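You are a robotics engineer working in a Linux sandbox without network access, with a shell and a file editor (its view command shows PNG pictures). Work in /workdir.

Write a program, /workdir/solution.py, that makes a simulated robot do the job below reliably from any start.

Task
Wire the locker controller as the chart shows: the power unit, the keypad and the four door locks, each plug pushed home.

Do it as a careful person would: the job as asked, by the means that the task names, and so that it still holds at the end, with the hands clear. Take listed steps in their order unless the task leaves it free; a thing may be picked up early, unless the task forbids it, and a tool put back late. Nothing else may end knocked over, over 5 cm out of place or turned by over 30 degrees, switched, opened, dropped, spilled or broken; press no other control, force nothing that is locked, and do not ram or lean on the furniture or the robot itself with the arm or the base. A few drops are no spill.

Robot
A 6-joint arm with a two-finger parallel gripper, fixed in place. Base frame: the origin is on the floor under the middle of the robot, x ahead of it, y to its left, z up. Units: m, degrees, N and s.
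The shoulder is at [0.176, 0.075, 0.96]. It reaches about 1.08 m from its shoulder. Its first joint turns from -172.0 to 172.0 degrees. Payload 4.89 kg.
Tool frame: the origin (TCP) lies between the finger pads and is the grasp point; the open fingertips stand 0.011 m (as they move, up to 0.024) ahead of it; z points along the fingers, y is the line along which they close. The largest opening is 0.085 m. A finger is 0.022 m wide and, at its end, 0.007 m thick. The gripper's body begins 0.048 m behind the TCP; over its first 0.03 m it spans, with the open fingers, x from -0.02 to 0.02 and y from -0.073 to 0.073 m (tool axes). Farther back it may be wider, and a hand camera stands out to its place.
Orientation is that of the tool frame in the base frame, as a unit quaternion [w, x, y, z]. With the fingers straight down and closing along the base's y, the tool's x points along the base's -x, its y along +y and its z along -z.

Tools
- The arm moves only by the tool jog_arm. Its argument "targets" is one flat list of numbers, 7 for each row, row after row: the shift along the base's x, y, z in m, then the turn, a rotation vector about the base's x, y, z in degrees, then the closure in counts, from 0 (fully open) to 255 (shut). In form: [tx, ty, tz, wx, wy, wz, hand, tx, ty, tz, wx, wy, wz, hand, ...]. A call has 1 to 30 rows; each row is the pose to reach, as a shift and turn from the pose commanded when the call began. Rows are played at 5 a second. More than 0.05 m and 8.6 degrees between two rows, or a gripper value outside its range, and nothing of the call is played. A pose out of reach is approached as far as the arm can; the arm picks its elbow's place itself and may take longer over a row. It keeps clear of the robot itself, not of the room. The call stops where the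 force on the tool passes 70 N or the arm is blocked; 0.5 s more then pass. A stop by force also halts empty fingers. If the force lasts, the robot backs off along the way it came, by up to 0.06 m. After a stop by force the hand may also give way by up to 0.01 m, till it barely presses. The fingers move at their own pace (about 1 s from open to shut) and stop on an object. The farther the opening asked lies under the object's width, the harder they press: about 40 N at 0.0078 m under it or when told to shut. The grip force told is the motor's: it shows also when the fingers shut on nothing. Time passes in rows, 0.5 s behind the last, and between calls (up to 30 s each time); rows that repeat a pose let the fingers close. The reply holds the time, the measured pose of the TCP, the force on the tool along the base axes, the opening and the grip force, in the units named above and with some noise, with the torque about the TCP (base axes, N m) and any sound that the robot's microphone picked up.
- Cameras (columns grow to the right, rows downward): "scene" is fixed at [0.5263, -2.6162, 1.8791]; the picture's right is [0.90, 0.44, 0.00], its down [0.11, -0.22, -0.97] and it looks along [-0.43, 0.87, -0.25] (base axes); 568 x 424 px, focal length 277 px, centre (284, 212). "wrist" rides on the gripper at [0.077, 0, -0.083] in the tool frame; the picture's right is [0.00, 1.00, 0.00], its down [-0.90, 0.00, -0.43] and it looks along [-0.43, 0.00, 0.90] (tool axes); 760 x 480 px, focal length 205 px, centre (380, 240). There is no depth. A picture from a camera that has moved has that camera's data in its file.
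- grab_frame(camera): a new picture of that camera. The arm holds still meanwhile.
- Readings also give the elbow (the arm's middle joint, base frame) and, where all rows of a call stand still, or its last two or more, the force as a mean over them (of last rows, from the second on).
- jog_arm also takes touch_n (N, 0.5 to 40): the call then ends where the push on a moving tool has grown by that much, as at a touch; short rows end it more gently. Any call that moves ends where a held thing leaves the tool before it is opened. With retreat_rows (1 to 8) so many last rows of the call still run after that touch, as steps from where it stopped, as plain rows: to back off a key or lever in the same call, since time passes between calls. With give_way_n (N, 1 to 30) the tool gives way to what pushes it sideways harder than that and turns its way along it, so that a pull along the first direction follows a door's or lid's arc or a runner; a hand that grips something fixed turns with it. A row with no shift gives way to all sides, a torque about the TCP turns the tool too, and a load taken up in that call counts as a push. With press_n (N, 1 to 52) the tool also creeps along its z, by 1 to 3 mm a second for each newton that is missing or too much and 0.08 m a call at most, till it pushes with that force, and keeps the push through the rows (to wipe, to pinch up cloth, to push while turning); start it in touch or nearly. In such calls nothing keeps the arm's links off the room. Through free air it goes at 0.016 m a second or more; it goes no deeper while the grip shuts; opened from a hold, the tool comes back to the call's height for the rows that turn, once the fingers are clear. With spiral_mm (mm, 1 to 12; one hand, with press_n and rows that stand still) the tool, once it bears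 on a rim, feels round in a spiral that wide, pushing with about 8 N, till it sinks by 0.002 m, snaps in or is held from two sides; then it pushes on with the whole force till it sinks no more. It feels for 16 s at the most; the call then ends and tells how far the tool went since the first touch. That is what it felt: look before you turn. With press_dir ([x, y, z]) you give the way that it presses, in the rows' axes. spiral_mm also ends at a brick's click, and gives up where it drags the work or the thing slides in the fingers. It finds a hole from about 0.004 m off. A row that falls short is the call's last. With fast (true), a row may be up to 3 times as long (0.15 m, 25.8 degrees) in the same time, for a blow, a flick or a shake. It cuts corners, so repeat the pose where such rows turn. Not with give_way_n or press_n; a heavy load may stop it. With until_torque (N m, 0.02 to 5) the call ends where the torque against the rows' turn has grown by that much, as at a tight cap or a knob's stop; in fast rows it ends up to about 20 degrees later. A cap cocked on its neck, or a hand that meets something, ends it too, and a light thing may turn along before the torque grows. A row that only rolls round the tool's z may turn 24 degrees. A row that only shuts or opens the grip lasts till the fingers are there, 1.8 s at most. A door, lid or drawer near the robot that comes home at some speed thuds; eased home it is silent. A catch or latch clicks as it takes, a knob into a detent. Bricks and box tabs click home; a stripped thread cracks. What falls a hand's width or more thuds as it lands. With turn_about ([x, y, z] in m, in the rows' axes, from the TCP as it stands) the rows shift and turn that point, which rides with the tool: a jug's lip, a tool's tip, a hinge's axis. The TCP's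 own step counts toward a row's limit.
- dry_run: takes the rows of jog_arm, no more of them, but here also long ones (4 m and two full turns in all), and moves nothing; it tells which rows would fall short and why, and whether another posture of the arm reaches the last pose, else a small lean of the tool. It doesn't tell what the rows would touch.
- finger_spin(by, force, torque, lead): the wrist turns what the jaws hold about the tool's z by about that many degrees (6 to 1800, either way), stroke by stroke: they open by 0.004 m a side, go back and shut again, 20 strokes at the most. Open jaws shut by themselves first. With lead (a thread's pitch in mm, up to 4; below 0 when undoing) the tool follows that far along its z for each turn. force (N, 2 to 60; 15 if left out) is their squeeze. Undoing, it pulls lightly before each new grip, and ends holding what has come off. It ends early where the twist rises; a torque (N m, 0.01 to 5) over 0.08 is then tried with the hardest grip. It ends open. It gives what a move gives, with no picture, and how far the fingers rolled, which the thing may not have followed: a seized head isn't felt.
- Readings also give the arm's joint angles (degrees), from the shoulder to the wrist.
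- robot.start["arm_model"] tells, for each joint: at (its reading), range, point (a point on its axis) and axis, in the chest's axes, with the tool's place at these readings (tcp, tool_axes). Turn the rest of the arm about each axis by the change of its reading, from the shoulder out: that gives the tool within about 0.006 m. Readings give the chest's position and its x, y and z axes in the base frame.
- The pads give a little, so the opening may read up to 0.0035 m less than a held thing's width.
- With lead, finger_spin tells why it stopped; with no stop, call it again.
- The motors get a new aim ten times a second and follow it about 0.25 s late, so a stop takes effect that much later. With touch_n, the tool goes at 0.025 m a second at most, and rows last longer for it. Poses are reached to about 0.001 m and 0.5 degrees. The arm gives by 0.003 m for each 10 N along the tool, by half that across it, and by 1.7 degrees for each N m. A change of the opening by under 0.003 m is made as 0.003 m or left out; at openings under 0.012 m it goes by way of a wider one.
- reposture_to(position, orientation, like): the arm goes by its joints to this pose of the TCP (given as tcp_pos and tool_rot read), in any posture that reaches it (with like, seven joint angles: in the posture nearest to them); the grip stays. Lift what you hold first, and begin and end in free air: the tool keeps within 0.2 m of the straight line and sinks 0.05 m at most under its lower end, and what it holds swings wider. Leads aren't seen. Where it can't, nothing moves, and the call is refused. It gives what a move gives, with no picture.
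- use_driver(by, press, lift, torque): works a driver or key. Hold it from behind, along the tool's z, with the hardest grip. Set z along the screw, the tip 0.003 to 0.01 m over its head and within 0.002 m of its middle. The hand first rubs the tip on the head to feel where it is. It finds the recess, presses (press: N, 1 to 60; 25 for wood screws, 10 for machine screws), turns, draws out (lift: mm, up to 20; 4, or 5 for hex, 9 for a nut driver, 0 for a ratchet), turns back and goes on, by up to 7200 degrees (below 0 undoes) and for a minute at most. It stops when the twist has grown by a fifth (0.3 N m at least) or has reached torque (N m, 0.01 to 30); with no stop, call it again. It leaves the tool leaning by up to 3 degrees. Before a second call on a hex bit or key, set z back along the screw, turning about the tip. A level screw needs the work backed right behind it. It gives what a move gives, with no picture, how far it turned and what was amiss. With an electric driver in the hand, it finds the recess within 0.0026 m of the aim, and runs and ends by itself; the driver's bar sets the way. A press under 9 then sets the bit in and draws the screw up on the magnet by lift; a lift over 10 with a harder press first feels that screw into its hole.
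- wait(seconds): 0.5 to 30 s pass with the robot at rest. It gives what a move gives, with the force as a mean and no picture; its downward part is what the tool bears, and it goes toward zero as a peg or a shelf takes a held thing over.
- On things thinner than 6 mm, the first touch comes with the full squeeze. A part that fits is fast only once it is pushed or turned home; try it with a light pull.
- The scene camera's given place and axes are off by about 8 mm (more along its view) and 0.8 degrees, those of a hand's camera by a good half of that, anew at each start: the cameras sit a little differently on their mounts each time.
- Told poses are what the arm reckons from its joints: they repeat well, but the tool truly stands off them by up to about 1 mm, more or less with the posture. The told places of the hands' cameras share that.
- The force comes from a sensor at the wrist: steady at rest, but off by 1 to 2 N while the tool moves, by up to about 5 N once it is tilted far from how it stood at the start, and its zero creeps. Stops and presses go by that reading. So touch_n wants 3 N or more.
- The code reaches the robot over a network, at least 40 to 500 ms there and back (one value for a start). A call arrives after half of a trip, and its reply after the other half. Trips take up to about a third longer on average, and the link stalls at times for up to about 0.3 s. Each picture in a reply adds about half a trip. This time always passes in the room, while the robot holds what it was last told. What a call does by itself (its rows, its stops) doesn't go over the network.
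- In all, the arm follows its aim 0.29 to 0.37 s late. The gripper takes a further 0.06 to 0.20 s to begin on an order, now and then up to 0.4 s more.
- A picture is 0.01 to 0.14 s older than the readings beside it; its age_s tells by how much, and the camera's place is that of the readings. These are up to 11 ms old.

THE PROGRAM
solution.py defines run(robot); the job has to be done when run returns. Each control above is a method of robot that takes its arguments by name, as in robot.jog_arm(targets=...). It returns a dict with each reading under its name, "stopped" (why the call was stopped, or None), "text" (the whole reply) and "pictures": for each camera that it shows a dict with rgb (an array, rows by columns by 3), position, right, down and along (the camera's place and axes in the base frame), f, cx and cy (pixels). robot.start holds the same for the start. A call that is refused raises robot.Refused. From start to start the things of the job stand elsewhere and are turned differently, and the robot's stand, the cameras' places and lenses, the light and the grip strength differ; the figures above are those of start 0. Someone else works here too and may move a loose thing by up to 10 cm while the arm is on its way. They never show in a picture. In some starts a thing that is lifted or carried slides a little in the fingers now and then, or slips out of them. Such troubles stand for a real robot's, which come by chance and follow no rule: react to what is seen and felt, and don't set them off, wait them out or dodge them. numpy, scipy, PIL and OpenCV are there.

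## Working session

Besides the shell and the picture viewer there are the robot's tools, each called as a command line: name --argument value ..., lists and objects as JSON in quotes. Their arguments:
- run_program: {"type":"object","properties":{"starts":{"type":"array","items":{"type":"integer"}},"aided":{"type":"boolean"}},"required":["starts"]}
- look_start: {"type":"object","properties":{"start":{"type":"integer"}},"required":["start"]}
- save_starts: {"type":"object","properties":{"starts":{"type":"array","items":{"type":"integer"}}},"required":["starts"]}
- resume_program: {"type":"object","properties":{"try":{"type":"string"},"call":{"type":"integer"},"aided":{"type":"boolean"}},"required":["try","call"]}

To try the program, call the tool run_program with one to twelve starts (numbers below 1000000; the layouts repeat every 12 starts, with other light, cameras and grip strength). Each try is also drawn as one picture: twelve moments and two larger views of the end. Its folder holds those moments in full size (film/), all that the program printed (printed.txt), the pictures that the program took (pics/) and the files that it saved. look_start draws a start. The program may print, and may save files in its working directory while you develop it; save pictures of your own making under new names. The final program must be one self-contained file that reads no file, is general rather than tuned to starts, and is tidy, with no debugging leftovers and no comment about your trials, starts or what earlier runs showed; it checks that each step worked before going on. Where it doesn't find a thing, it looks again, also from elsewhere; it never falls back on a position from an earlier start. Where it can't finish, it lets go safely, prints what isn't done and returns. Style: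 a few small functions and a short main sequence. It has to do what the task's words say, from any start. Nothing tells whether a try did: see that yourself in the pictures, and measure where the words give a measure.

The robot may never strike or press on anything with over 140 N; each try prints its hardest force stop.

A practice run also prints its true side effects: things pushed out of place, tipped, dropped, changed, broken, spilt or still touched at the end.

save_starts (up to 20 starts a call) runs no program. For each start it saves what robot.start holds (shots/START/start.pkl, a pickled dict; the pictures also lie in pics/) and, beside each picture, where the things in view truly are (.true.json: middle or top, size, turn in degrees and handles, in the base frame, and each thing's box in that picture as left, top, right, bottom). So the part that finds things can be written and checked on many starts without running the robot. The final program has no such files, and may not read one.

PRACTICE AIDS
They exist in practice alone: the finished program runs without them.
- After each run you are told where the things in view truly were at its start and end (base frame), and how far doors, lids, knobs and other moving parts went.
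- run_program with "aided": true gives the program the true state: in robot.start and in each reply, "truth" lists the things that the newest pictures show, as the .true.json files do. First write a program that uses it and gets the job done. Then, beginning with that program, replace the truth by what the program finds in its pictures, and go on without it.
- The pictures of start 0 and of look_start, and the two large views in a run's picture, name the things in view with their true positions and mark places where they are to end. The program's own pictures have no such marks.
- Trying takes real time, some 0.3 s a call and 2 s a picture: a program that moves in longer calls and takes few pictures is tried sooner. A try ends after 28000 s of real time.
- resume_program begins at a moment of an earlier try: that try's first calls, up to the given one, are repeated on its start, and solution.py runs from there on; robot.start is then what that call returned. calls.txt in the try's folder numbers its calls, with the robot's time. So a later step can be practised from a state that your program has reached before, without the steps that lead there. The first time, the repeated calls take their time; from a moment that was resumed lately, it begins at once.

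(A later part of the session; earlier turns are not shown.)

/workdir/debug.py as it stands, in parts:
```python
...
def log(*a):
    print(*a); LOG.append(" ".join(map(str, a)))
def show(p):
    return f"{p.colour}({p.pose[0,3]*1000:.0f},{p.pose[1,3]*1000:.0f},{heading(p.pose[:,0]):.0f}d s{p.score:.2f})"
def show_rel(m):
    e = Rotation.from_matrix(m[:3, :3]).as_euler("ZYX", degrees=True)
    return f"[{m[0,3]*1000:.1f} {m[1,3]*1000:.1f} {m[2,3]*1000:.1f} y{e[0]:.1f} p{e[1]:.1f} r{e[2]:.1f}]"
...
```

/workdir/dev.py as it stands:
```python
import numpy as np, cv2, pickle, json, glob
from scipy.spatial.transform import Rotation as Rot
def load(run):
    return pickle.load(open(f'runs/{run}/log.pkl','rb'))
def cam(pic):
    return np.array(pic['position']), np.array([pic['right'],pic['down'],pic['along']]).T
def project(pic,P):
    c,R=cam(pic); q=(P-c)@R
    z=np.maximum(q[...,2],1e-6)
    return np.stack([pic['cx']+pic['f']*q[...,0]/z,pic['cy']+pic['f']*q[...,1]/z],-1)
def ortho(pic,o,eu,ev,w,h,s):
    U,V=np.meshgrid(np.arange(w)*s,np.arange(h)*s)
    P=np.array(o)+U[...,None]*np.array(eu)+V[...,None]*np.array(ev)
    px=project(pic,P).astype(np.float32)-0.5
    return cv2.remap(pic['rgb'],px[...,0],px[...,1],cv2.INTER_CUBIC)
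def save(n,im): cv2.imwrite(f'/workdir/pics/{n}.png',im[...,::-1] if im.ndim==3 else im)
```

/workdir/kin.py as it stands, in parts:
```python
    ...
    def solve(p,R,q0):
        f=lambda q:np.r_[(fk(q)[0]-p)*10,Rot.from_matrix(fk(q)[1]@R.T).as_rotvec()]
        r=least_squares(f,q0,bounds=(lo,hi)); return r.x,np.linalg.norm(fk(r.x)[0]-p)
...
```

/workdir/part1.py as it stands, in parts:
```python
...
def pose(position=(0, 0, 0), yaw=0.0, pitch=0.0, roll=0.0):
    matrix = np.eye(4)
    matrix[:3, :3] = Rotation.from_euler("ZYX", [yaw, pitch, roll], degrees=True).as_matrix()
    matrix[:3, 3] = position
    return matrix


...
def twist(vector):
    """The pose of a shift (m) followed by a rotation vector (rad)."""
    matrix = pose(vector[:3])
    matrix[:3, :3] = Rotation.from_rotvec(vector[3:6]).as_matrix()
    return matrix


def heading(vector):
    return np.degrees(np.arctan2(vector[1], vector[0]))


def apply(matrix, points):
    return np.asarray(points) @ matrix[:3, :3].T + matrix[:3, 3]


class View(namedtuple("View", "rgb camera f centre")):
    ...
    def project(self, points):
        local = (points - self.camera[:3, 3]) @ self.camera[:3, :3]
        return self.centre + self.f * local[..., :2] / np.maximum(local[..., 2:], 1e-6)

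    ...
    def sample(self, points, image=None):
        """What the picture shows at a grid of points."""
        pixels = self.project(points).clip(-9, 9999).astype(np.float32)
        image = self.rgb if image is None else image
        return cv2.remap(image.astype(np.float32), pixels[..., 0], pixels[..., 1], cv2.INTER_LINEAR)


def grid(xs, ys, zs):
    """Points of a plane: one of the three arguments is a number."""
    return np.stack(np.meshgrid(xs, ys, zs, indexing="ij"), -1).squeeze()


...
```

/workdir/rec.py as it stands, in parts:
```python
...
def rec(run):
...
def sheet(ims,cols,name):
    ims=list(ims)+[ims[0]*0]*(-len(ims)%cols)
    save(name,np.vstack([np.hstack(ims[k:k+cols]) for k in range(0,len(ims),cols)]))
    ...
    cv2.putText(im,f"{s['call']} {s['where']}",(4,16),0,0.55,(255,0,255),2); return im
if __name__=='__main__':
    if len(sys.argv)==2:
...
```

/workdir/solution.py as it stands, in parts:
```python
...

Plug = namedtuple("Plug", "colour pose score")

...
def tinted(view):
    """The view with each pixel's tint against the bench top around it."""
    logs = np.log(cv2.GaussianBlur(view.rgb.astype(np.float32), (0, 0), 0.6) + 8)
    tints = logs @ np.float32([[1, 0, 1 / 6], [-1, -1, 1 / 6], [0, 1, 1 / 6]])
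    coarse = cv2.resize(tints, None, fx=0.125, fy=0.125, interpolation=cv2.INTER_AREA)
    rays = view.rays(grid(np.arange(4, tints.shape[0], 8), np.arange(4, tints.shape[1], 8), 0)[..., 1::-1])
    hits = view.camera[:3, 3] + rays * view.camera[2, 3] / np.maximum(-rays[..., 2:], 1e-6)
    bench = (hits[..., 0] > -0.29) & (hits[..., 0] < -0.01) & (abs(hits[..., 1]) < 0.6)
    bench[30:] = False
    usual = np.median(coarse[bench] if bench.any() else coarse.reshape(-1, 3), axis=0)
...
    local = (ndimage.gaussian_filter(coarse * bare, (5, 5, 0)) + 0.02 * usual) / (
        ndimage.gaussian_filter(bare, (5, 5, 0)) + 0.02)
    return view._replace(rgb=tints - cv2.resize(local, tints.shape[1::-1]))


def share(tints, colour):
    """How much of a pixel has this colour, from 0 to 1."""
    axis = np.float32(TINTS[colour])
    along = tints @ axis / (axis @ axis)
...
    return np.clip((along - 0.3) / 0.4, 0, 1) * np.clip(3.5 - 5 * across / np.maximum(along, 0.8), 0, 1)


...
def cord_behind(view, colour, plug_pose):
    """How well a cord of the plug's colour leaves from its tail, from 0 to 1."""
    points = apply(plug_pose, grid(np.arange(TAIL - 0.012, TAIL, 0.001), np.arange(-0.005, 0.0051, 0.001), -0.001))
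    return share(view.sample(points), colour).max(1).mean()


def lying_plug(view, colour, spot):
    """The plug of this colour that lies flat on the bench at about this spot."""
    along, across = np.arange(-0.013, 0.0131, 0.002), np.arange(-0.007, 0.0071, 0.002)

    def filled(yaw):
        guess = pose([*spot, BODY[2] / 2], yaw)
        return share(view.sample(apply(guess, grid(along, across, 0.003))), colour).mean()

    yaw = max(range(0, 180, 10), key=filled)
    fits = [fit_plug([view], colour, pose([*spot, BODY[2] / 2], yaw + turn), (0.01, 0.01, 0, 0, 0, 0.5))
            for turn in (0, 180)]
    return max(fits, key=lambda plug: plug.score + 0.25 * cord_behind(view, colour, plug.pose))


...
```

View /workdir/pics/v.png

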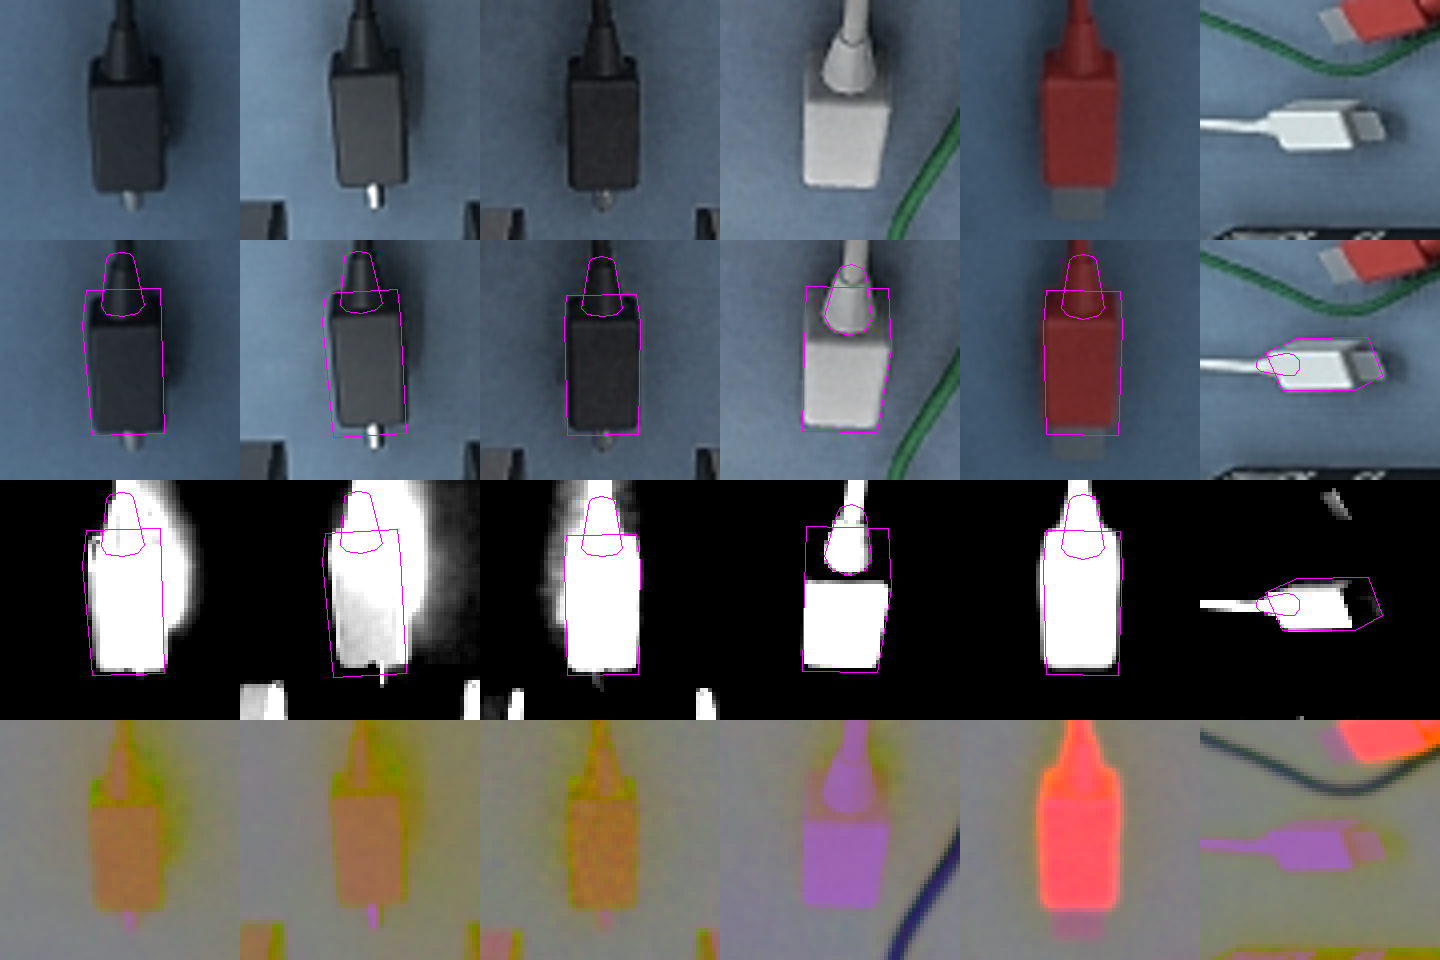

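```bash
cd /workdir && cp part2.py part2_old.py && cat > part2.py <<'EOF'


# ---------------------------------------------------------------- plugs

# Each lead's look against the bench top: log red/green, log blue/green, half the log brightness.
TINTS = {"black": (0.15, -0.08, -0.44), "white": (0.16, -0.16, 0.22), "red": (1.08, -0.21, -0.16),
         "yellow": (0.36, -1.27, -0.02), "green": (-0.51, -0.54, -0.18), "blue": (-0.21, 0.40, -0.09)}
PINS = {"round": (0.009, 0.0045, 0.0045), "square": (0.012, 0.012, 0.0085), "flat": (0.008, 0.012, 0.005)}
BODY = np.array([0.028, 0.016, 0.015])
TAIL = -0.025

Plug = namedtuple("Plug", "colour pose score")


def pin_of(colour):
    return PINS[{"black": "round", "white": "flat"}.get(colour, "square")]


def box(size, middle=(0, 0, 0)):
    return np.array(list(itertools.product((-0.5, 0.5), repeat=3))) * size + middle


def ring(x, radius):
    return [(x, radius * np.cos(angle), radius * np.sin(angle)) for angle in np.arange(8) * np.pi / 4]


def tinted(view):
    """The view with each pixel's tint against the bench top around it."""
    logs = np.log(cv2.GaussianBlur(view.rgb.astype(np.float32), (0, 0), 0.6) + 8)
    tints = logs @ np.float32([[1, 0, 1 / 6], [-1, -1, 1 / 6], [0, 1, 1 / 6]])
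    coarse = cv2.resize(tints, None, fx=0.125, fy=0.125, interpolation=cv2.INTER_AREA)
    rays = view.rays(grid(np.arange(4, tints.shape[0], 8), np.arange(4, tints.shape[1], 8), 0)[..., 1::-1])
    hits = view.camera[:3, 3] + rays * view.camera[2, 3] / np.maximum(-rays[..., 2:], 1e-6)
    bench = (hits[..., 0] > -0.29) & (hits[..., 0] < -0.01) & (abs(hits[..., 1]) < 0.6)
    bench[30:] = False
    usual = np.median(coarse[bench] if bench.any() else coarse.reshape(-1, 3), axis=0)
    bare = (bench & (norm(coarse - usual, axis=-1) < 0.12)).astype(np.float32)[..., None]
    local = (ndimage.gaussian_filter(coarse * bare, (5, 5, 0)) + 0.02 * usual) / (
        ndimage.gaussian_filter(bare, (5, 5, 0)) + 0.02)
    return view._replace(rgb=tints - cv2.resize(local, tints.shape[1::-1]))


def share(tints, colour):
    """How much of a pixel has this colour, from 0 to 1."""
    axis = np.float32(TINTS[colour])
    along = tints @ axis / (axis @ axis)
    across = norm(tints - along[..., None] * axis, axis=-1) / norm(axis)
    return np.clip((along - 0.3) / 0.4, 0, 1) * np.clip(3.5 - 5 * across / np.maximum(along, 0.8), 0, 1)


def cover(view, points, pixels, rim=0.0):
    """How much of each pixel a convex body covers, from 0 to 1. rim rounds it out, in m."""
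    corners = view.project(points)
    corners = corners[cv2.convexHull(corners.astype(np.float32), returnPoints=False).ravel()]
    edges = np.roll(corners, -1, axis=0) - corners
    normals = edges[:, ::-1] * (1, -1) / (norm(edges, axis=1, keepdims=True) + 1e-9)
    outside = (np.tensordot(normals, pixels, (1, 2)) - (corners * normals).sum(1)[:, None, None]).max(0)
    scale = view.f / max((points[0] - view.camera[:3, 3]) @ view.camera[:3, 2], 0.01)
    return 0.5 - 0.5 * np.tanh((outside - rim * scale) / 0.9)


def drawing(view, colour, plug_pose, pixels):
    """One layer for each part of a plug that has a shade of its own."""
    pin, toward = pin_of(colour), np.sign(apply(inv(plug_pose), view.camera[:3, 3])[0])
    parts = [(box(pin, ((BODY[0] + pin[0]) / 2, 0, 0)), 0), (box(BODY - 0.002), 0.0008),
             (box((0, 0.015, 0.014), (toward * 0.0137, 0, 0)), 0), (box((0.027, 0.015, 0), (0, 0, 0.0072)), 0),
             (ring(-BODY[0] / 2, 0.0045) + ring(TAIL, 0.0027), 0)]
    layers = []
    for k in (4, 2, 1, 3, 0) if toward > 0 else (0, 2, 1, 3, 4):
        part = cover(view, apply(plug_pose, parts[k][0]), pixels, parts[k][1])
        layers.append(part)
    return np.stack([layers[0] * (1 - layers[2]), *(layer * (1 - layers[4]) for layer in layers[1:4]), layers[4]], -1)


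def detail(image, blur):
    """The image without its grain and its soft shadows."""
    image = image.astype(np.float64)
    return cv2.GaussianBlur(image, (0, 0), blur) - cv2.GaussianBlur(image, (0, 0), 2 * blur + 1.2)


def patch(view, colour, plug_pose, blur, half_width):
    """The pixels round a plug, which of them count, and their detail."""
    region = apply(plug_pose, box((0.044 + pin_of(colour)[0], 2 * half_width, 0.019), (pin_of(colour)[0] / 2, 0, 0)))
    corners, size = view.project(region), view.rgb.shape[1::-1]
    left, top = np.clip(corners.min(0) - 4, 0, np.subtract(size, 9)).astype(int)
    right, bottom = np.clip(corners.max(0) + 5, (left + 9, top + 9), size).astype(int)
    pixels = np.dstack(np.meshgrid(np.arange(left, right), np.arange(top, bottom))).astype(float)
    cord = cover(view, apply(plug_pose, ring(TAIL + 0.002, 0.004) + ring(TAIL - 0.02, 0.009)), pixels)
    keep = (cover(view, region, pixels) > 0.5) & (cord < 0.5)
    return pixels, keep, detail(view.rgb[top:bottom, left:right], blur)[keep]


def fit_plug(views, colour, guess, spread, blurs=(0.5,), half_width=0.012):
    """Fits a plug's drawing to pictures. spread: how far off the guess may be (x, y, z, roll, pitch, yaw)."""
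    spread = np.array(spread)
    free, change = np.flatnonzero(spread), np.zeros(6)

    def misfits(values):
        change[free] = values
        errors = []
        for view, (pixels, keep, seen) in zip(views, patches):
            drawn = detail(drawing(view, colour, guess @ twist(change), pixels), blur)[keep]
            shades = np.linalg.solve(drawn.T @ drawn + 0.01 * np.eye(5), drawn.T @ seen)
            errors.append((drawn @ shades - seen).ravel() / (seen.std() + 1e-6))
        return np.concatenate(errors + [1.5 * values / spread[free]])

    for blur in blurs:
        patches = [patch(view, colour, guess @ twist(change), blur, half_width) for view in views]
        if min(len(seen) for _, _, seen in patches) < 60:
            return Plug(colour, guess, 0.0)
        fit = least_squares(misfits, change[free], x_scale=spread[free], loss="soft_l1", max_nfev=10, ftol=1e-3)
        errors = misfits(fit.x)[:-len(free)]
    return Plug(colour, guess @ twist(change), 1 - np.mean(errors ** 2))


def cord_behind(tints, colour, plug_pose):
    """How well a cord of the plug's colour leaves from its tail, from 0 to 1."""
    points = apply(plug_pose, grid(np.arange(TAIL - 0.012, TAIL, 0.001), np.arange(-0.005, 0.0051, 0.001), -0.001))
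    return share(tints.sample(points), colour).max(1).mean()


def lying_plug(view, tints, colour, spot):
    """The plug of this colour that lies flat on the bench at about this spot."""
    top = grid(np.arange(-0.013, 0.0131, 0.002), np.arange(-0.007, 0.0071, 0.002), 0.005)

    def filled(plug_pose):
        return share(tints.sample(apply(plug_pose, top)), colour).mean()

    guess = max((pose([*spot, BODY[2] / 2], yaw) for yaw in range(0, 180, 10)), key=filled)
    fits = [fit_plug([view], colour, guess @ pose(yaw=turn) @ pose((ahead, 0, 0)), (0.01, 0.01, 0, 0, 0, 0.5), (1.5, 0.5))
            for turn in (0, 180) for ahead in (0.001, 0.007)]
    fits = [plug._replace(score=plug.score * min(filled(plug.pose) / 0.7, 1)) for plug in fits]
    return max(fits, key=lambda plug: plug.score + 0.15 * cord_behind(tints, colour, plug.pose))


def in_sight(view, points):
    """Whether points show in the picture, clear of the fingers."""
    column, row = np.moveaxis(view.project(points), -1, 0)
    return (column > 12) & (column < 748) & (row > 10) & (row < 236 + 0.4 * np.maximum(abs(column - 380) - 50, 0))


def find_plugs(view, colour, middle, radius):
    """The loose plugs of one colour within radius of middle."""
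    step, tints = 0.002, tinted(view)
    span = np.arange(-radius, radius, step)
    points = grid(middle[0] + span, middle[1] + span, 0.010)
    seen = share(tints.sample(points), colour) * (in_sight(view, points) & (points[..., 0] < -0.008))
    blobs = ndimage.gaussian_filter(seen, 0.005 / step) - ndimage.gaussian_filter(seen, 0.018 / step)
    peaks = np.argwhere((blobs == ndimage.maximum_filter(blobs, 11)) & (blobs > 0.3))
    peaks = sorted(peaks, key=lambda peak: -blobs[tuple(peak)])[:4]
    plugs = [lying_plug(view, tints, colour, points[tuple(peak)][:2]) for peak in peaks]
    return [plug for plug in plugs if plug.score > 0.3]
EOF
cat > t7.py <<'EOF'
from rec import *
import time
err={};t0=time.time();n=0
def ev(run,s,cs,mid,rad):
    global n
    v=s['view']
    for c in cs:
        n+=1
        P=find_plugs(v,c,mid,rad); T=[p for p in s['plugs'] if p.colour==c]; used=set()
        for p in P:
            m=[(norm(t.pose[:2,3]-p.pose[:2,3]),j) for j,t in enumerate(T)]
            if not m or min(m)[0]>0.012: print('false',run,s['call'],show(p),[show(t) for t in T if t.pose[2,3]<0.02]); continue
            j=min(m)[1]; used.add(j); e=inv(p.pose)@T[j].pose; dy=heading(e[:,0])
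            err.setdefault((s['where'],c),[]).append([e[0,3]*1000,e[1,3]*1000,dy,p.score])
            if abs(dy)>6 or norm(e[:2,3])>0.004 or p.score<0.55: print('bad',run,s['call'],show(p),show_rel(e),v.project(p.pose[:3,3]).round())
        for j,t in enumerate(T):
            if j not in used and t.pose[2,3]<0.02 and abs(t.pose[:2,3]-mid).max()<rad-0.02 and in_sight(v,t.pose[:3,3]): print('miss',run,s['call'],show(t),v.project(t.pose[:3,3]).round())
for run in sys.argv[2:]:
    R=rec(run); k=0
    for s in R['shots']:
        if s['where']=='scan' and 's' in sys.argv[1]:
            k+=1
            if k in (1,2,5,6,17,18): ev(run,s,TINTS,(-0.16,s['view'].camera[1,3]),0.26)
        if s['where']=='pick' and s['reading']['opening']>0.02 and 'p' in sys.argv[1]:
            t=min(s['plugs'],key=lambda p:norm(p.pose[:2,3]-s['tool'][:2,3])); ev(run,s,[t.colour],t.pose[:2,3],0.06)
for c,e in sorted(err.items()): print(c,len(e),np.round(np.median(e,0),2),np.round(np.min(e,axis=0),2),np.round(np.max(e,axis=0),2))
print((time.time()-t0)/n)
EOF
export OMP_NUM_THREADS=1 OPENBLAS_NUM_THREADS=1; (python3 t7.py p 010_start1 010_start4 010_start10 > o1.txt &  python3 t7.py s 010_start1 010_start4 010_start10 > o2.txt; wait); cat o1.txt o2.txt
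```

```text
bad 010_start1 63 black(-58,76,-73d s0.45) [0.4 -0.7 -1.1 y0.3 p0.0 r0.0] [377. 230.]
miss 010_start1 206 green(-94,-9,48d s90.00) [378. 234.]
miss 010_start1 224 green(-89,9,37d s90.00) [379. 232.]
miss 010_start1 235 green(-89,8,36d s90.00) [378. 232.]
miss 010_start1 288 blue(-181,-495,-97d s90.00) [376. 196.]
bad 010_start4 118 red(-89,-31,-55d s0.46) [2.0 -0.2 -0.5 y0.4 p0.0 r0.0] [381. 233.]
bad 010_start4 162 green(-90,65,58d s0.53) [1.1 0.2 -0.5 y0.4 p0.0 r0.0] [381. 232.]
bad 010_start4 225 blue(-150,-518,-82d s0.53) [1.9 -0.5 -0.5 y0.4 p0.0 r0.0] [381. 210.]
bad 010_start10 88 black(-22,334,27d s0.48) [1.1 -0.3 -0.4 y-1.3 p0.0 r0.0] [383. 199.]
bad 010_start10 110 black(-22,338,24d s0.53) [1.2 -0.6 -0.4 y-0.7 p0.0 r0.0] [380. 201.]
bad 010_start10 249 green(-96,-491,-77d s0.54) [0.9 0.3 -0.4 y-0.6 p0.0 r0.0] [383. 213.]
bad 010_start10 372 blue(-132,-42,61d s0.54) [2.4 -0.3 -0.4 y0.3 p0.0 r0.0] [382. 237.]
('pick', 'black') 4 [ 1.18 -0.43 -0.41  0.5 ] [ 0.4  -0.71 -1.33  0.45] [1.67 1.45 0.33 0.58]
('pick', 'blue') 5 [1.53 0.34 0.32 0.6 ] [ 0.77 -0.47 -0.13  0.53] [2.35 0.93 0.57 0.77]
('pick', 'green') 4 [ 1.22  0.11 -0.32  0.58] [ 0.92 -0.69 -0.8   0.53] [2.52 0.28 0.43 0.82]
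('pick', 'red') 6 [1.76 0.38 0.44 0.66] [ 0.15 -0.35  0.01  0.46] [2.26 0.98 0.66 0.69]
('pick', 'white') 7 [ 1.24  0.58 -0.45  0.86] [-3.93 -0.87 -0.57  0.69] [1.47 0.77 0.44 0.9 ]
('pick', 'yellow') 6 [ 1.37 -0.26 -0.1   0.79] [ 0.83 -1.15 -0.78  0.75] [2.37 0.57 0.32 0.85]
0.32262315937117036
bad 010_start1 36 black(-99,443,97d s0.52) [1.8 1.3 -1.1 y-0.5 p0.0 r0.0] [411. 193.]
bad 010_start1 38 green(-90,-43,77d s0.47) [1.8 0.5 -1.1 y2.4 p0.0 r0.0] [287. 200.]
false 010_start1 38 blue(-133,-126,81d s0.55) []
bad 010_start1 80 yellow(-238,26,-92d s0.45) [0.7 -0.6 -1.1 y0.7 p0.0 r0.0] [481.  75.]
bad 010_start1 80 green(-91,-43,77d s0.48) [2.3 0.4 -1.1 y2.2 p0.0 r0.0] [414. 199.]
false 010_start1 82 white(-338,-173,-179d s0.41) ['white(-32,-3,78d s90.00)', 'white(-107,-370,-102d s90.00)']
false 010_start1 82 white(-330,-572,-22d s0.56) ['white(-32,-3,78d s90.00)', 'white(-107,-370,-102d s90.00)']
bad 010_start1 82 green(-163,-407,-98d s0.40) [1.0 0.2 -1.1 y-2.9 p0.0 r0.0] [318. 185.]
miss 010_start1 163 green(-90,-41,79d s90.00) [293. 200.]
false 010_start1 163 blue(-134,-126,82d s0.57) []
false 010_start1 165 red(-8,-45,4d s0.31) []
bad 010_start1 165 yellow(-238,25,-91d s0.46) [0.0 -0.8 -1.1 y0.4 p0.0 r0.0] [580.  76.]
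bad 010_start1 165 green(-90,-43,77d s0.33) [2.0 0.6 -1.1 y2.6 p0.0 r0.0] [493. 200.]
bad 010_start4 36 black(-42,391,92d s0.52) [-0.8 -0.9 -0.5 y0.5 p0.0 r0.0] [377. 230.]
bad 010_start4 38 black(-29,19,-88d s0.55) [2.1 -0.5 -0.5 y0.3 p0.0 r0.0] [331. 237.]
bad 010_start4 38 red(-183,340,103d s0.47) [0.6 1.0 -0.5 y1.1 p0.0 r0.0] [569. 131.]
miss 010_start4 38 green(-94,57,95d s90.00) [354. 197.]
false 010_start4 38 blue(-201,-150,98d s0.51) []
bad 010_start4 62 black(-41,390,91d s0.45) [-0.7 -0.4 -0.5 y1.1 p0.0 r0.0] [378. 230.]
bad 010_start4 64 black(-29,18,91d s0.51) [-1.9 0.3 -0.5 y-179.2 p0.0 r0.0] [332. 236.]
bad 010_start4 64 red(-94,-20,-75d s0.54) [2.1 -0.5 -0.5 y-1.0 p0.0 r0.0] [301. 196.]
bad 010_start4 64 red(-183,340,103d s0.48) [0.8 1.0 -0.5 y0.7 p0.0 r0.0] [570. 132.]
miss 010_start4 64 green(-94,57,95d s90.00) [354. 197.]
false 010_start4 64 blue(-201,-150,98d s0.50) []
bad 010_start4 157 white(-48,-63,92d s0.47) [0.5 0.1 -0.5 y-0.7 p0.0 r0.0] [284. 226.]
bad 010_start4 157 white(-48,-63,92d s0.49) [0.6 0.1 -0.5 y-0.6 p0.0 r0.0] [284. 226.]
bad 010_start4 157 green(-90,65,57d s0.48) [0.8 0.1 -0.5 y1.4 p0.0 r0.0] [365. 200.]
false 010_start4 157 blue(-201,-151,98d s0.50) []
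bad 010_start10 36 yellow(-251,453,89d s0.48) [2.2 -0.4 -0.4 y-0.9 p0.0 r0.0] [432.  68.]
bad 010_start10 38 black(-45,88,-91d s0.49) [1.1 0.6 -0.4 y0.4 p0.0 r0.0] [377. 231.]
false 010_start10 38 white(-301,102,-92d s0.31) ['white(-83,-14,85d s90.00)', 'white(-113,-386,-95d s90.00)']
bad 010_start10 38 yellow(-262,82,-92d s0.43) [1.0 0.7 -0.4 y0.0 p0.0 r0.0] [371.  57.]
bad 010_start10 38 green(-175,-128,102d s0.53) [1.5 -1.2 -0.4 y-0.3 p0.0 r0.0] [214. 141.]
false 010_start10 38 blue(-134,-46,80d s0.46) []
bad 010_start10 83 yellow(-251,453,89d s0.50) [2.1 -0.6 -0.4 y-0.9 p0.0 r0.0] [431.  67.]
false 010_start10 85 white(-301,102,-92d s0.36) ['white(-83,-14,85d s90.00)', 'white(-113,-386,-95d s90.00)']
bad 010_start10 85 yellow(-262,83,-92d s0.41) [1.2 0.7 -0.4 y0.2 p0.0 r0.0] [371.  58.]
bad 010_start10 85 green(-175,-128,102d s0.51) [1.2 -1.4 -0.4 y-0.2 p0.0 r0.0] [214. 141.]
false 010_start10 85 blue(-134,-45,79d s0.43) []
false 010_start10 197 white(-300,-338,90d s0.31) []
bad 010_start10 197 yellow(-262,82,-92d s0.36) [0.8 0.6 -0.4 y-0.3 p0.0 r0.0] [535.  55.]
bad 010_start10 197 blue(-134,-45,79d s0.51) [1.6 -1.1 -0.4 y0.7 p0.0 r0.0] [416. 172.]
('scan', 'black') 11 [ 1.1  -0.43  0.52  0.55] [  -1.93   -0.9  -179.23    0.45] [2.14 1.3  1.08 0.67]
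('scan', 'blue') 7 [1.79 0.43 0.75 0.67] [ 0.21 -1.08 -1.2   0.51] [2.38 0.81 1.65 0.77]
('scan', 'green') 11 [ 1.49  0.1  -0.03  0.51] [ 0.7  -1.35 -2.91  0.33] [2.31 0.63 2.55 0.73]
('scan', 'red') 14 [1.   0.3  0.29 0.62] [ 0.55 -0.84 -0.97  0.47] [2.19 1.02 1.35 0.81]
('scan', 'white') 15 [ 0.56 -0.04 -0.68  0.85] [-0.11 -1.05 -1.13  0.47] [ 2.16  0.84 -0.14  0.9 ]
('scan', 'yellow') 17 [ 1.22 -0.4   0.02  0.65] [ 0.01 -1.43 -0.91  0.36] [2.49 0.74 1.31 0.8 ]
0.2847339091477571
```

```bash
cd /workdir && cat > t8.py <<'EOF'
from rec import *
ims=[]
def panel(v,c,P,blur=0.5,hw=0.012):
    px,keep,seen=patch(v,c,P,blur,hw); D=detail(drawing(v,c,P,px),blur)[keep]; sh=np.linalg.solve(D.T@D+0.01*np.eye(D.shape[1]),D.T@seen)
    out=[v.rgb[px[...,1].astype(int),px[...,0].astype(int)]]
    for a in (seen,D@sh,seen-D@sh):
        im=np.zeros(keep.shape+(3,)); im[keep]=128+a/seen.std()*40; out.append(im.clip(0,255).astype(np.uint8))
    k=min(220/keep.shape[0],220/keep.shape[1]); o=[]
    for im in out:
        c_=np.zeros((225,225,3),np.uint8); im=cv2.resize(im,None,fx=k,fy=k,interpolation=0); c_[:im.shape[0],:im.shape[1]]=im; o.append(c_)
    return np.vstack(o)
if __name__=='__main__':
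  for run,call,c in (('010_start1',63,'black'),('010_start4',118,'red'),('010_start10',152,'white'),('010_start10',249,'green'),('010_start1',82,'green'),('010_start10',38,'yellow'),('010_start4',64,'black')):
    R=rec(run); s=[s for s in R['shots'] if s['call']==call][0]; v=s['view']
    P=min([p for p in s['plugs'] if p.colour==c],key=lambda p:norm(p.pose[:3,3]-s['tool'][:3,3])).pose.copy(); P[2,3]=0.0075
    p=fit_plug([v],c,P,(0.01,0.01,0,0,0,0.5),(1.5,0.5)); print(show(p)); ims.append(panel(v,c,p.pose))
  sheet(ims,7,'v')
EOF
python3 t8.py
```

```text
black(-58,76,-73d s0.45)
red(-89,-31,-55d s0.46)
white(-114,-385,-95d s0.79)
green(-96,-491,-77d s0.54)
green(-163,-407,-98d s0.40)
yellow(-262,82,-92d s0.43)
black(-29,19,-89d s0.58)
```

View /workdir/pics/v.png

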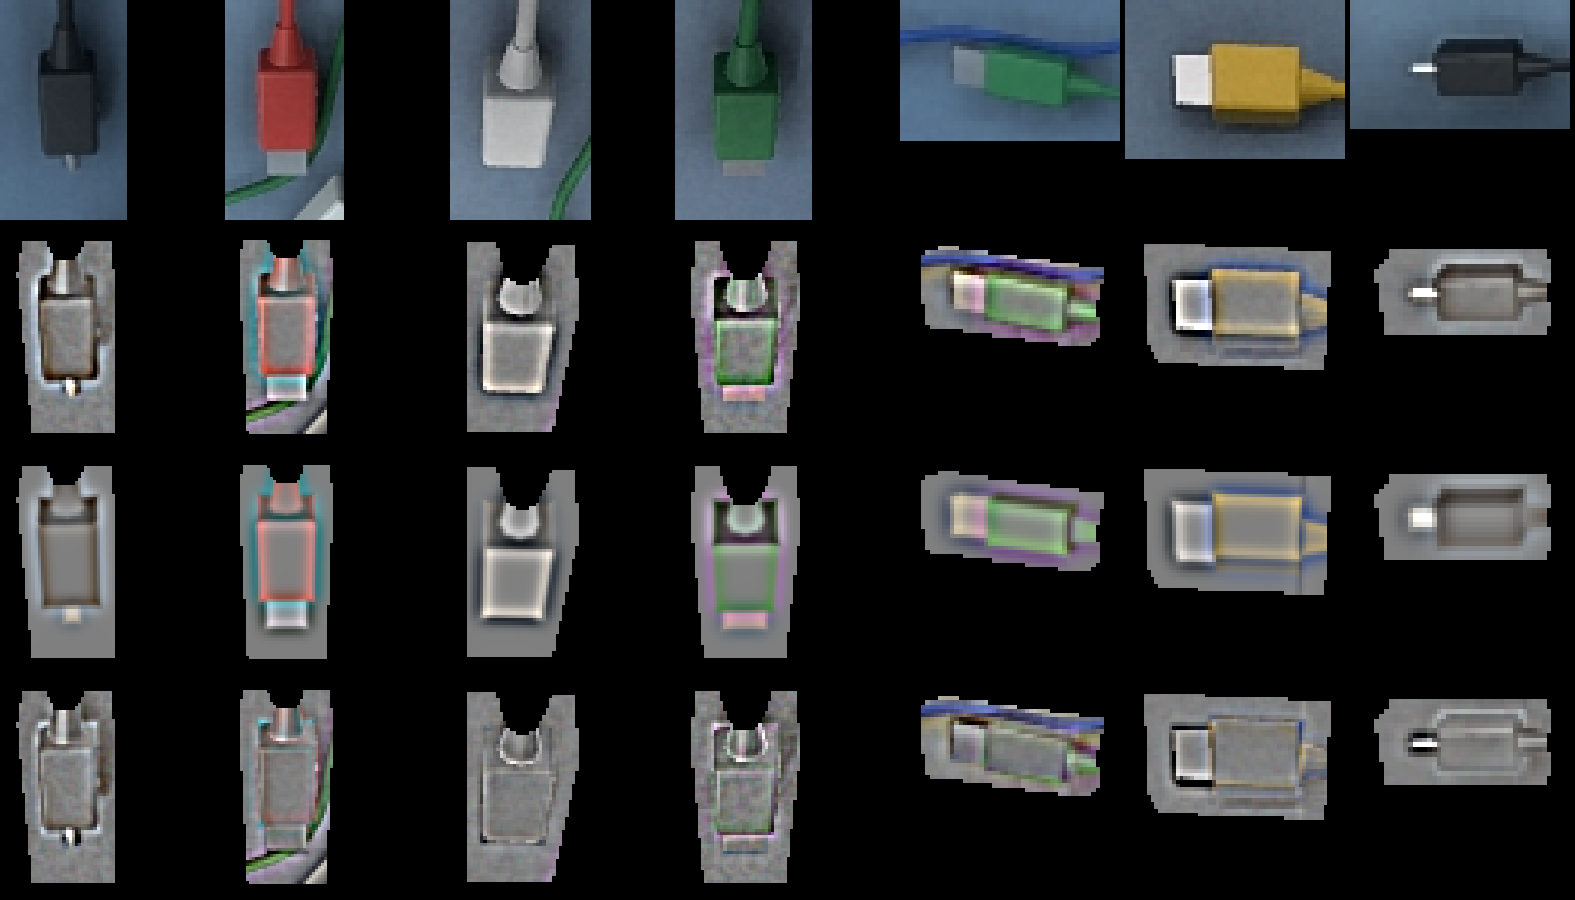

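```bash
cd /workdir && cat > t9.py <<'EOF'
from rec import *
D0=dict(L=28,W=16,H=15,rim=0.8,tl=27,tw=15,tz=7.2,r0=4.5,r1=2.7,tail=25,sl=12,sw=12,sh=8.5,fl=8,fw=12,fh=5,rl=9,rw=4.5,soft=0.9)
G=dict(D0)
def cover(view, points, pixels, rim=0.0):
    corners = view.project(points)
    corners = corners[cv2.convexHull(corners.astype(np.float32), returnPoints=False).ravel()]
    edges = np.roll(corners, -1, axis=0) - corners
    normals = edges[:, ::-1] * (1, -1) / (norm(edges, axis=1, keepdims=True) + 1e-9)
    outside = (np.tensordot(normals, pixels, (1, 2)) - (corners * normals).sum(1)[:, None, None]).max(0)
    scale = view.f / max((points[0] - view.camera[:3, 3]) @ view.camera[:3, 2], 0.01)
    return 0.5 - 0.5 * np.tanh((outside - rim * scale) / G['soft'])
def drawing(view, colour, plug_pose, pixels):
    g={k:v/1000 for k,v in G.items()}
    pin={'black':(g['rl'],g['rw'],g['rw']),'white':(g['fl'],g['fw'],g['fh'])}.get(colour,(g['sl'],g['sw'],g['sh']))
    toward = np.sign(apply(inv(plug_pose), view.camera[:3, 3])[0]); B=np.array([g['L'],g['W'],g['H']])
    parts = [(box(pin, ((B[0] + pin[0]) / 2, 0, 0)), 0), (box(B - 0.002), g['rim']),
             (box((0, 0.015, 0.014), (toward * (g['L']/2-0.0003), 0, 0)), 0), (box((g['tl'], g['tw'], 0), (0, 0, g['tz'])), 0),
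             (ring(-B[0] / 2, g['r0']) + ring(-g['tail'], g['r1']), 0)]
    layers = [cover(view, apply(plug_pose, parts[k][0]), pixels, parts[k][1]) for k in ((4, 2, 1, 3, 0) if toward > 0 else (0, 2, 1, 3, 4))]
    return np.stack([layers[0] * (1 - layers[2]), *(layer * (1 - layers[4]) for layer in layers[1:4]), layers[4]], -1)
import rec as M; M.cover=cover; M.drawing=drawing
items=[]
for run in ('010_start1','010_start4','010_start10'):
    R=rec(run)
    for s in R['shots']:
        if s['where'] in('pick','scan') and s['reading']['opening']>0.02:
            for t in s['plugs']:
                if t.pose[2,3]<0.009 and in_sight(s['view'],t.pose[:3,3]) and norm(t.pose[:3,3]-s['view'].camera[:3,3])<0.2 and abs(t.score-90)<1 and s['view'].project(t.pose[:3,3])[1]>50:
                    P=t.pose.copy(); P[2,3]=0.0075; items.append([s['view'],t.colour,P])
print(len(items)); items=items[::max(1,len(items)//50)]
keys=[k for k in D0 if k not in('H','rim')]
for it in range(4):
    sc=[]
    for i in items:
        p=M.fit_plug([i[0]],i[1],i[2],(0.005,0.005,0,0,0,0.2),(0.8,)); i[2]=p.pose; sc.append(p.score)
    good=[i for i,s in zip(items,sc) if s>0.55]; print(np.round(np.percentile(sc,[10,50,90]),2),len(good))
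    PP=[M.patch(v,c,P,0.8,0.012) for v,c,P in good]
    def f(x):
        G.update(zip(keys,x)); out=[]
        for (v,c,P),(px,keep,seen) in zip(good,PP):
            D=detail(drawing(v,c,P,px),0.8)[keep]; out.append((D@np.linalg.solve(D.T@D+0.01*np.eye(5),D.T@seen)-seen).ravel()/seen.std())
        return np.concatenate(out+[x-[D0[k] for k in keys]])
    r=least_squares(f,[G[k] for k in keys],loss='soft_l1',max_nfev=5,diff_step=1e-3); f(r.x); print({k:round(float(v),1) for k,v in G.items()})
EOF
OMP_NUM_THREADS=1 python3 t9.py
```

```text
58
[0.26 0.56 0.86] 30
{'L': 28.1, 'W': 15.9, 'H': 15.0, 'rim': 0.8, 'tl': 26.4, 'tw': 14.9, 'tz': 7.1, 'r0': 4.9, 'r1': 1.9, 'tail': 27.4, 'sl': 11.7, 'sw': 11.3, 'sh': 7.6, 'fl': 7.7, 'fw': 10.5, 'fh': 4.7, 'rl': 7.9, 'rw': 6.1, 'soft': 0.7}
[0.33 0.61 0.87] 32
{'L': 28.0, 'W': 15.9, 'H': 15.0, 'rim': 0.8, 'tl': 26.1, 'tw': 14.8, 'tz': 7.0, 'r0': 4.9, 'r1': 1.9, 'tail': 27.5, 'sl': 11.7, 'sw': 11.3, 'sh': 7.6, 'fl': 7.7, 'fw': 10.4, 'fh': 5.1, 'rl': 7.8, 'rw': 6.1, 'soft': 0.6}
[0.34 0.61 0.87] 32
{'L': 27.9, 'W': 15.9, 'H': 15.0, 'rim': 0.8, 'tl': 26.1, 'tw': 14.7, 'tz': 6.9, 'r0': 4.9, 'r1': 1.9, 'tail': 27.6, 'sl': 11.7, 'sw': 11.3, 'sh': 7.6, 'fl': 7.7, 'fw': 10.4, 'fh': 5.2, 'rl': 7.7, 'rw': 6.1, 'soft': 0.6}
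[0.34 0.62 0.87] 33
{'L': 27.9, 'W': 15.9, 'H': 15.0, 'rim': 0.8, 'tl': 26.2, 'tw': 14.7, 'tz': 6.8, 'r0': 4.9, 'r1': 1.9, 'tail': 27.5, 'sl': 11.6, 'sw': 11.2, 'sh': 7.8, 'fl': 7.7, 'fw': 10.5, 'fh': 5.0, 'rl': 8.3, 'rw': 5.8, 'soft': 0.6}
```

```bash
cd /workdir && python3 - <<'EOF'
s=open('part2.py').read()
s=s.replace('PINS = {"round": (0.009, 0.0045, 0.0045), "square": (0.012, 0.012, 0.0085), "flat": (0.008, 0.012, 0.005)}','PINS = {"round": (0.009, 0.005, 0.005), "square": (0.012, 0.0113, 0.0078), "flat": (0.008, 0.011, 0.0045)}')
s=s.replace('TAIL = -0.025','TAIL = -0.026').replace('rim * scale) / 0.9','rim * scale) / 0.6')
s=s.replace('(box((0.027, 0.015, 0), (0, 0, 0.0072)), 0)','(box((0.0262, 0.0147, 0), (0, 0, 0.007)), 0)').replace('ring(-BODY[0] / 2, 0.0045) + ring(TAIL, 0.0027)','ring(-BODY[0] / 2, 0.005) + ring(TAIL, 0.0023)')
s=s.replace('blurs=(0.5,)','blurs=(0.8,)').replace('(1.5, 0.5))','(1.6, 0.8))')
open('part2.py','w').write(s)
EOF
cat > t10.py <<'EOF'
from t8 import *
items=[]
for run in ('010_start1','010_start4','010_start10'):
    R=rec(run)
    for s in R['shots']:
        if s['where'] in('pick','scan') and s['reading']['opening']>0.02:
            for t in s['plugs']:
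                if t.pose[2,3]<0.009 and in_sight(s['view'],t.pose[:3,3]) and norm(t.pose[:3,3]-s['view'].camera[:3,3])<0.2 and abs(t.score-90)<1 and s['view'].project(t.pose[:3,3])[1]>50:
                    P=t.pose.copy(); P[2,3]=0.0075; p=fit_plug([s['view']],t.colour,P,(0.005,0.005,0,0,0,0.2)); items.append((p.score,s['view'],t.colour,p.pose))
items.sort(key=lambda i:i[0]); print([round(i[0],2) for i in items])
sheet([panel(*i[1:],0.8) for i in items[0:35:5]],7,'v')
EOF
python3 t10.py
```

```text
[np.float64(0.21), np.float64(0.25), np.float64(0.25), np.float64(0.26), np.float64(0.27), np.float64(0.29), np.float64(0.31), np.float64(0.31), np.float64(0.32), np.float64(0.32), np.float64(0.32), np.float64(0.33), np.float64(0.34), np.float64(0.35), np.float64(0.37), np.float64(0.38), np.float64(0.39), np.float64(0.4), np.float64(0.41), np.float64(0.49), np.float64(0.49), np.float64(0.49), np.float64(0.49), np.float64(0.49), np.float64(0.51), np.float64(0.53), np.float64(0.54), np.float64(0.59), np.float64(0.61), np.float64(0.62), np.float64(0.65), np.float64(0.66), np.float64(0.67), np.float64(0.68), np.float64(0.7), np.float64(0.7), np.float64(0.7), np.float64(0.7), np.float64(0.7), np.float64(0.71), np.float64(0.72), np.float64(0.73), np.float64(0.74), np.float64(0.75), np.float64(0.75), np.float64(0.83), np.float64(0.84), np.float64(0.85), np.float64(0.85), np.float64(0.85), np.float64(0.85), np.float64(0.85), np.float64(0.86), np.float64(0.86), np.float64(0.87), np.float64(0.89), np.float64(0.89), np.float64(0.9)]
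```

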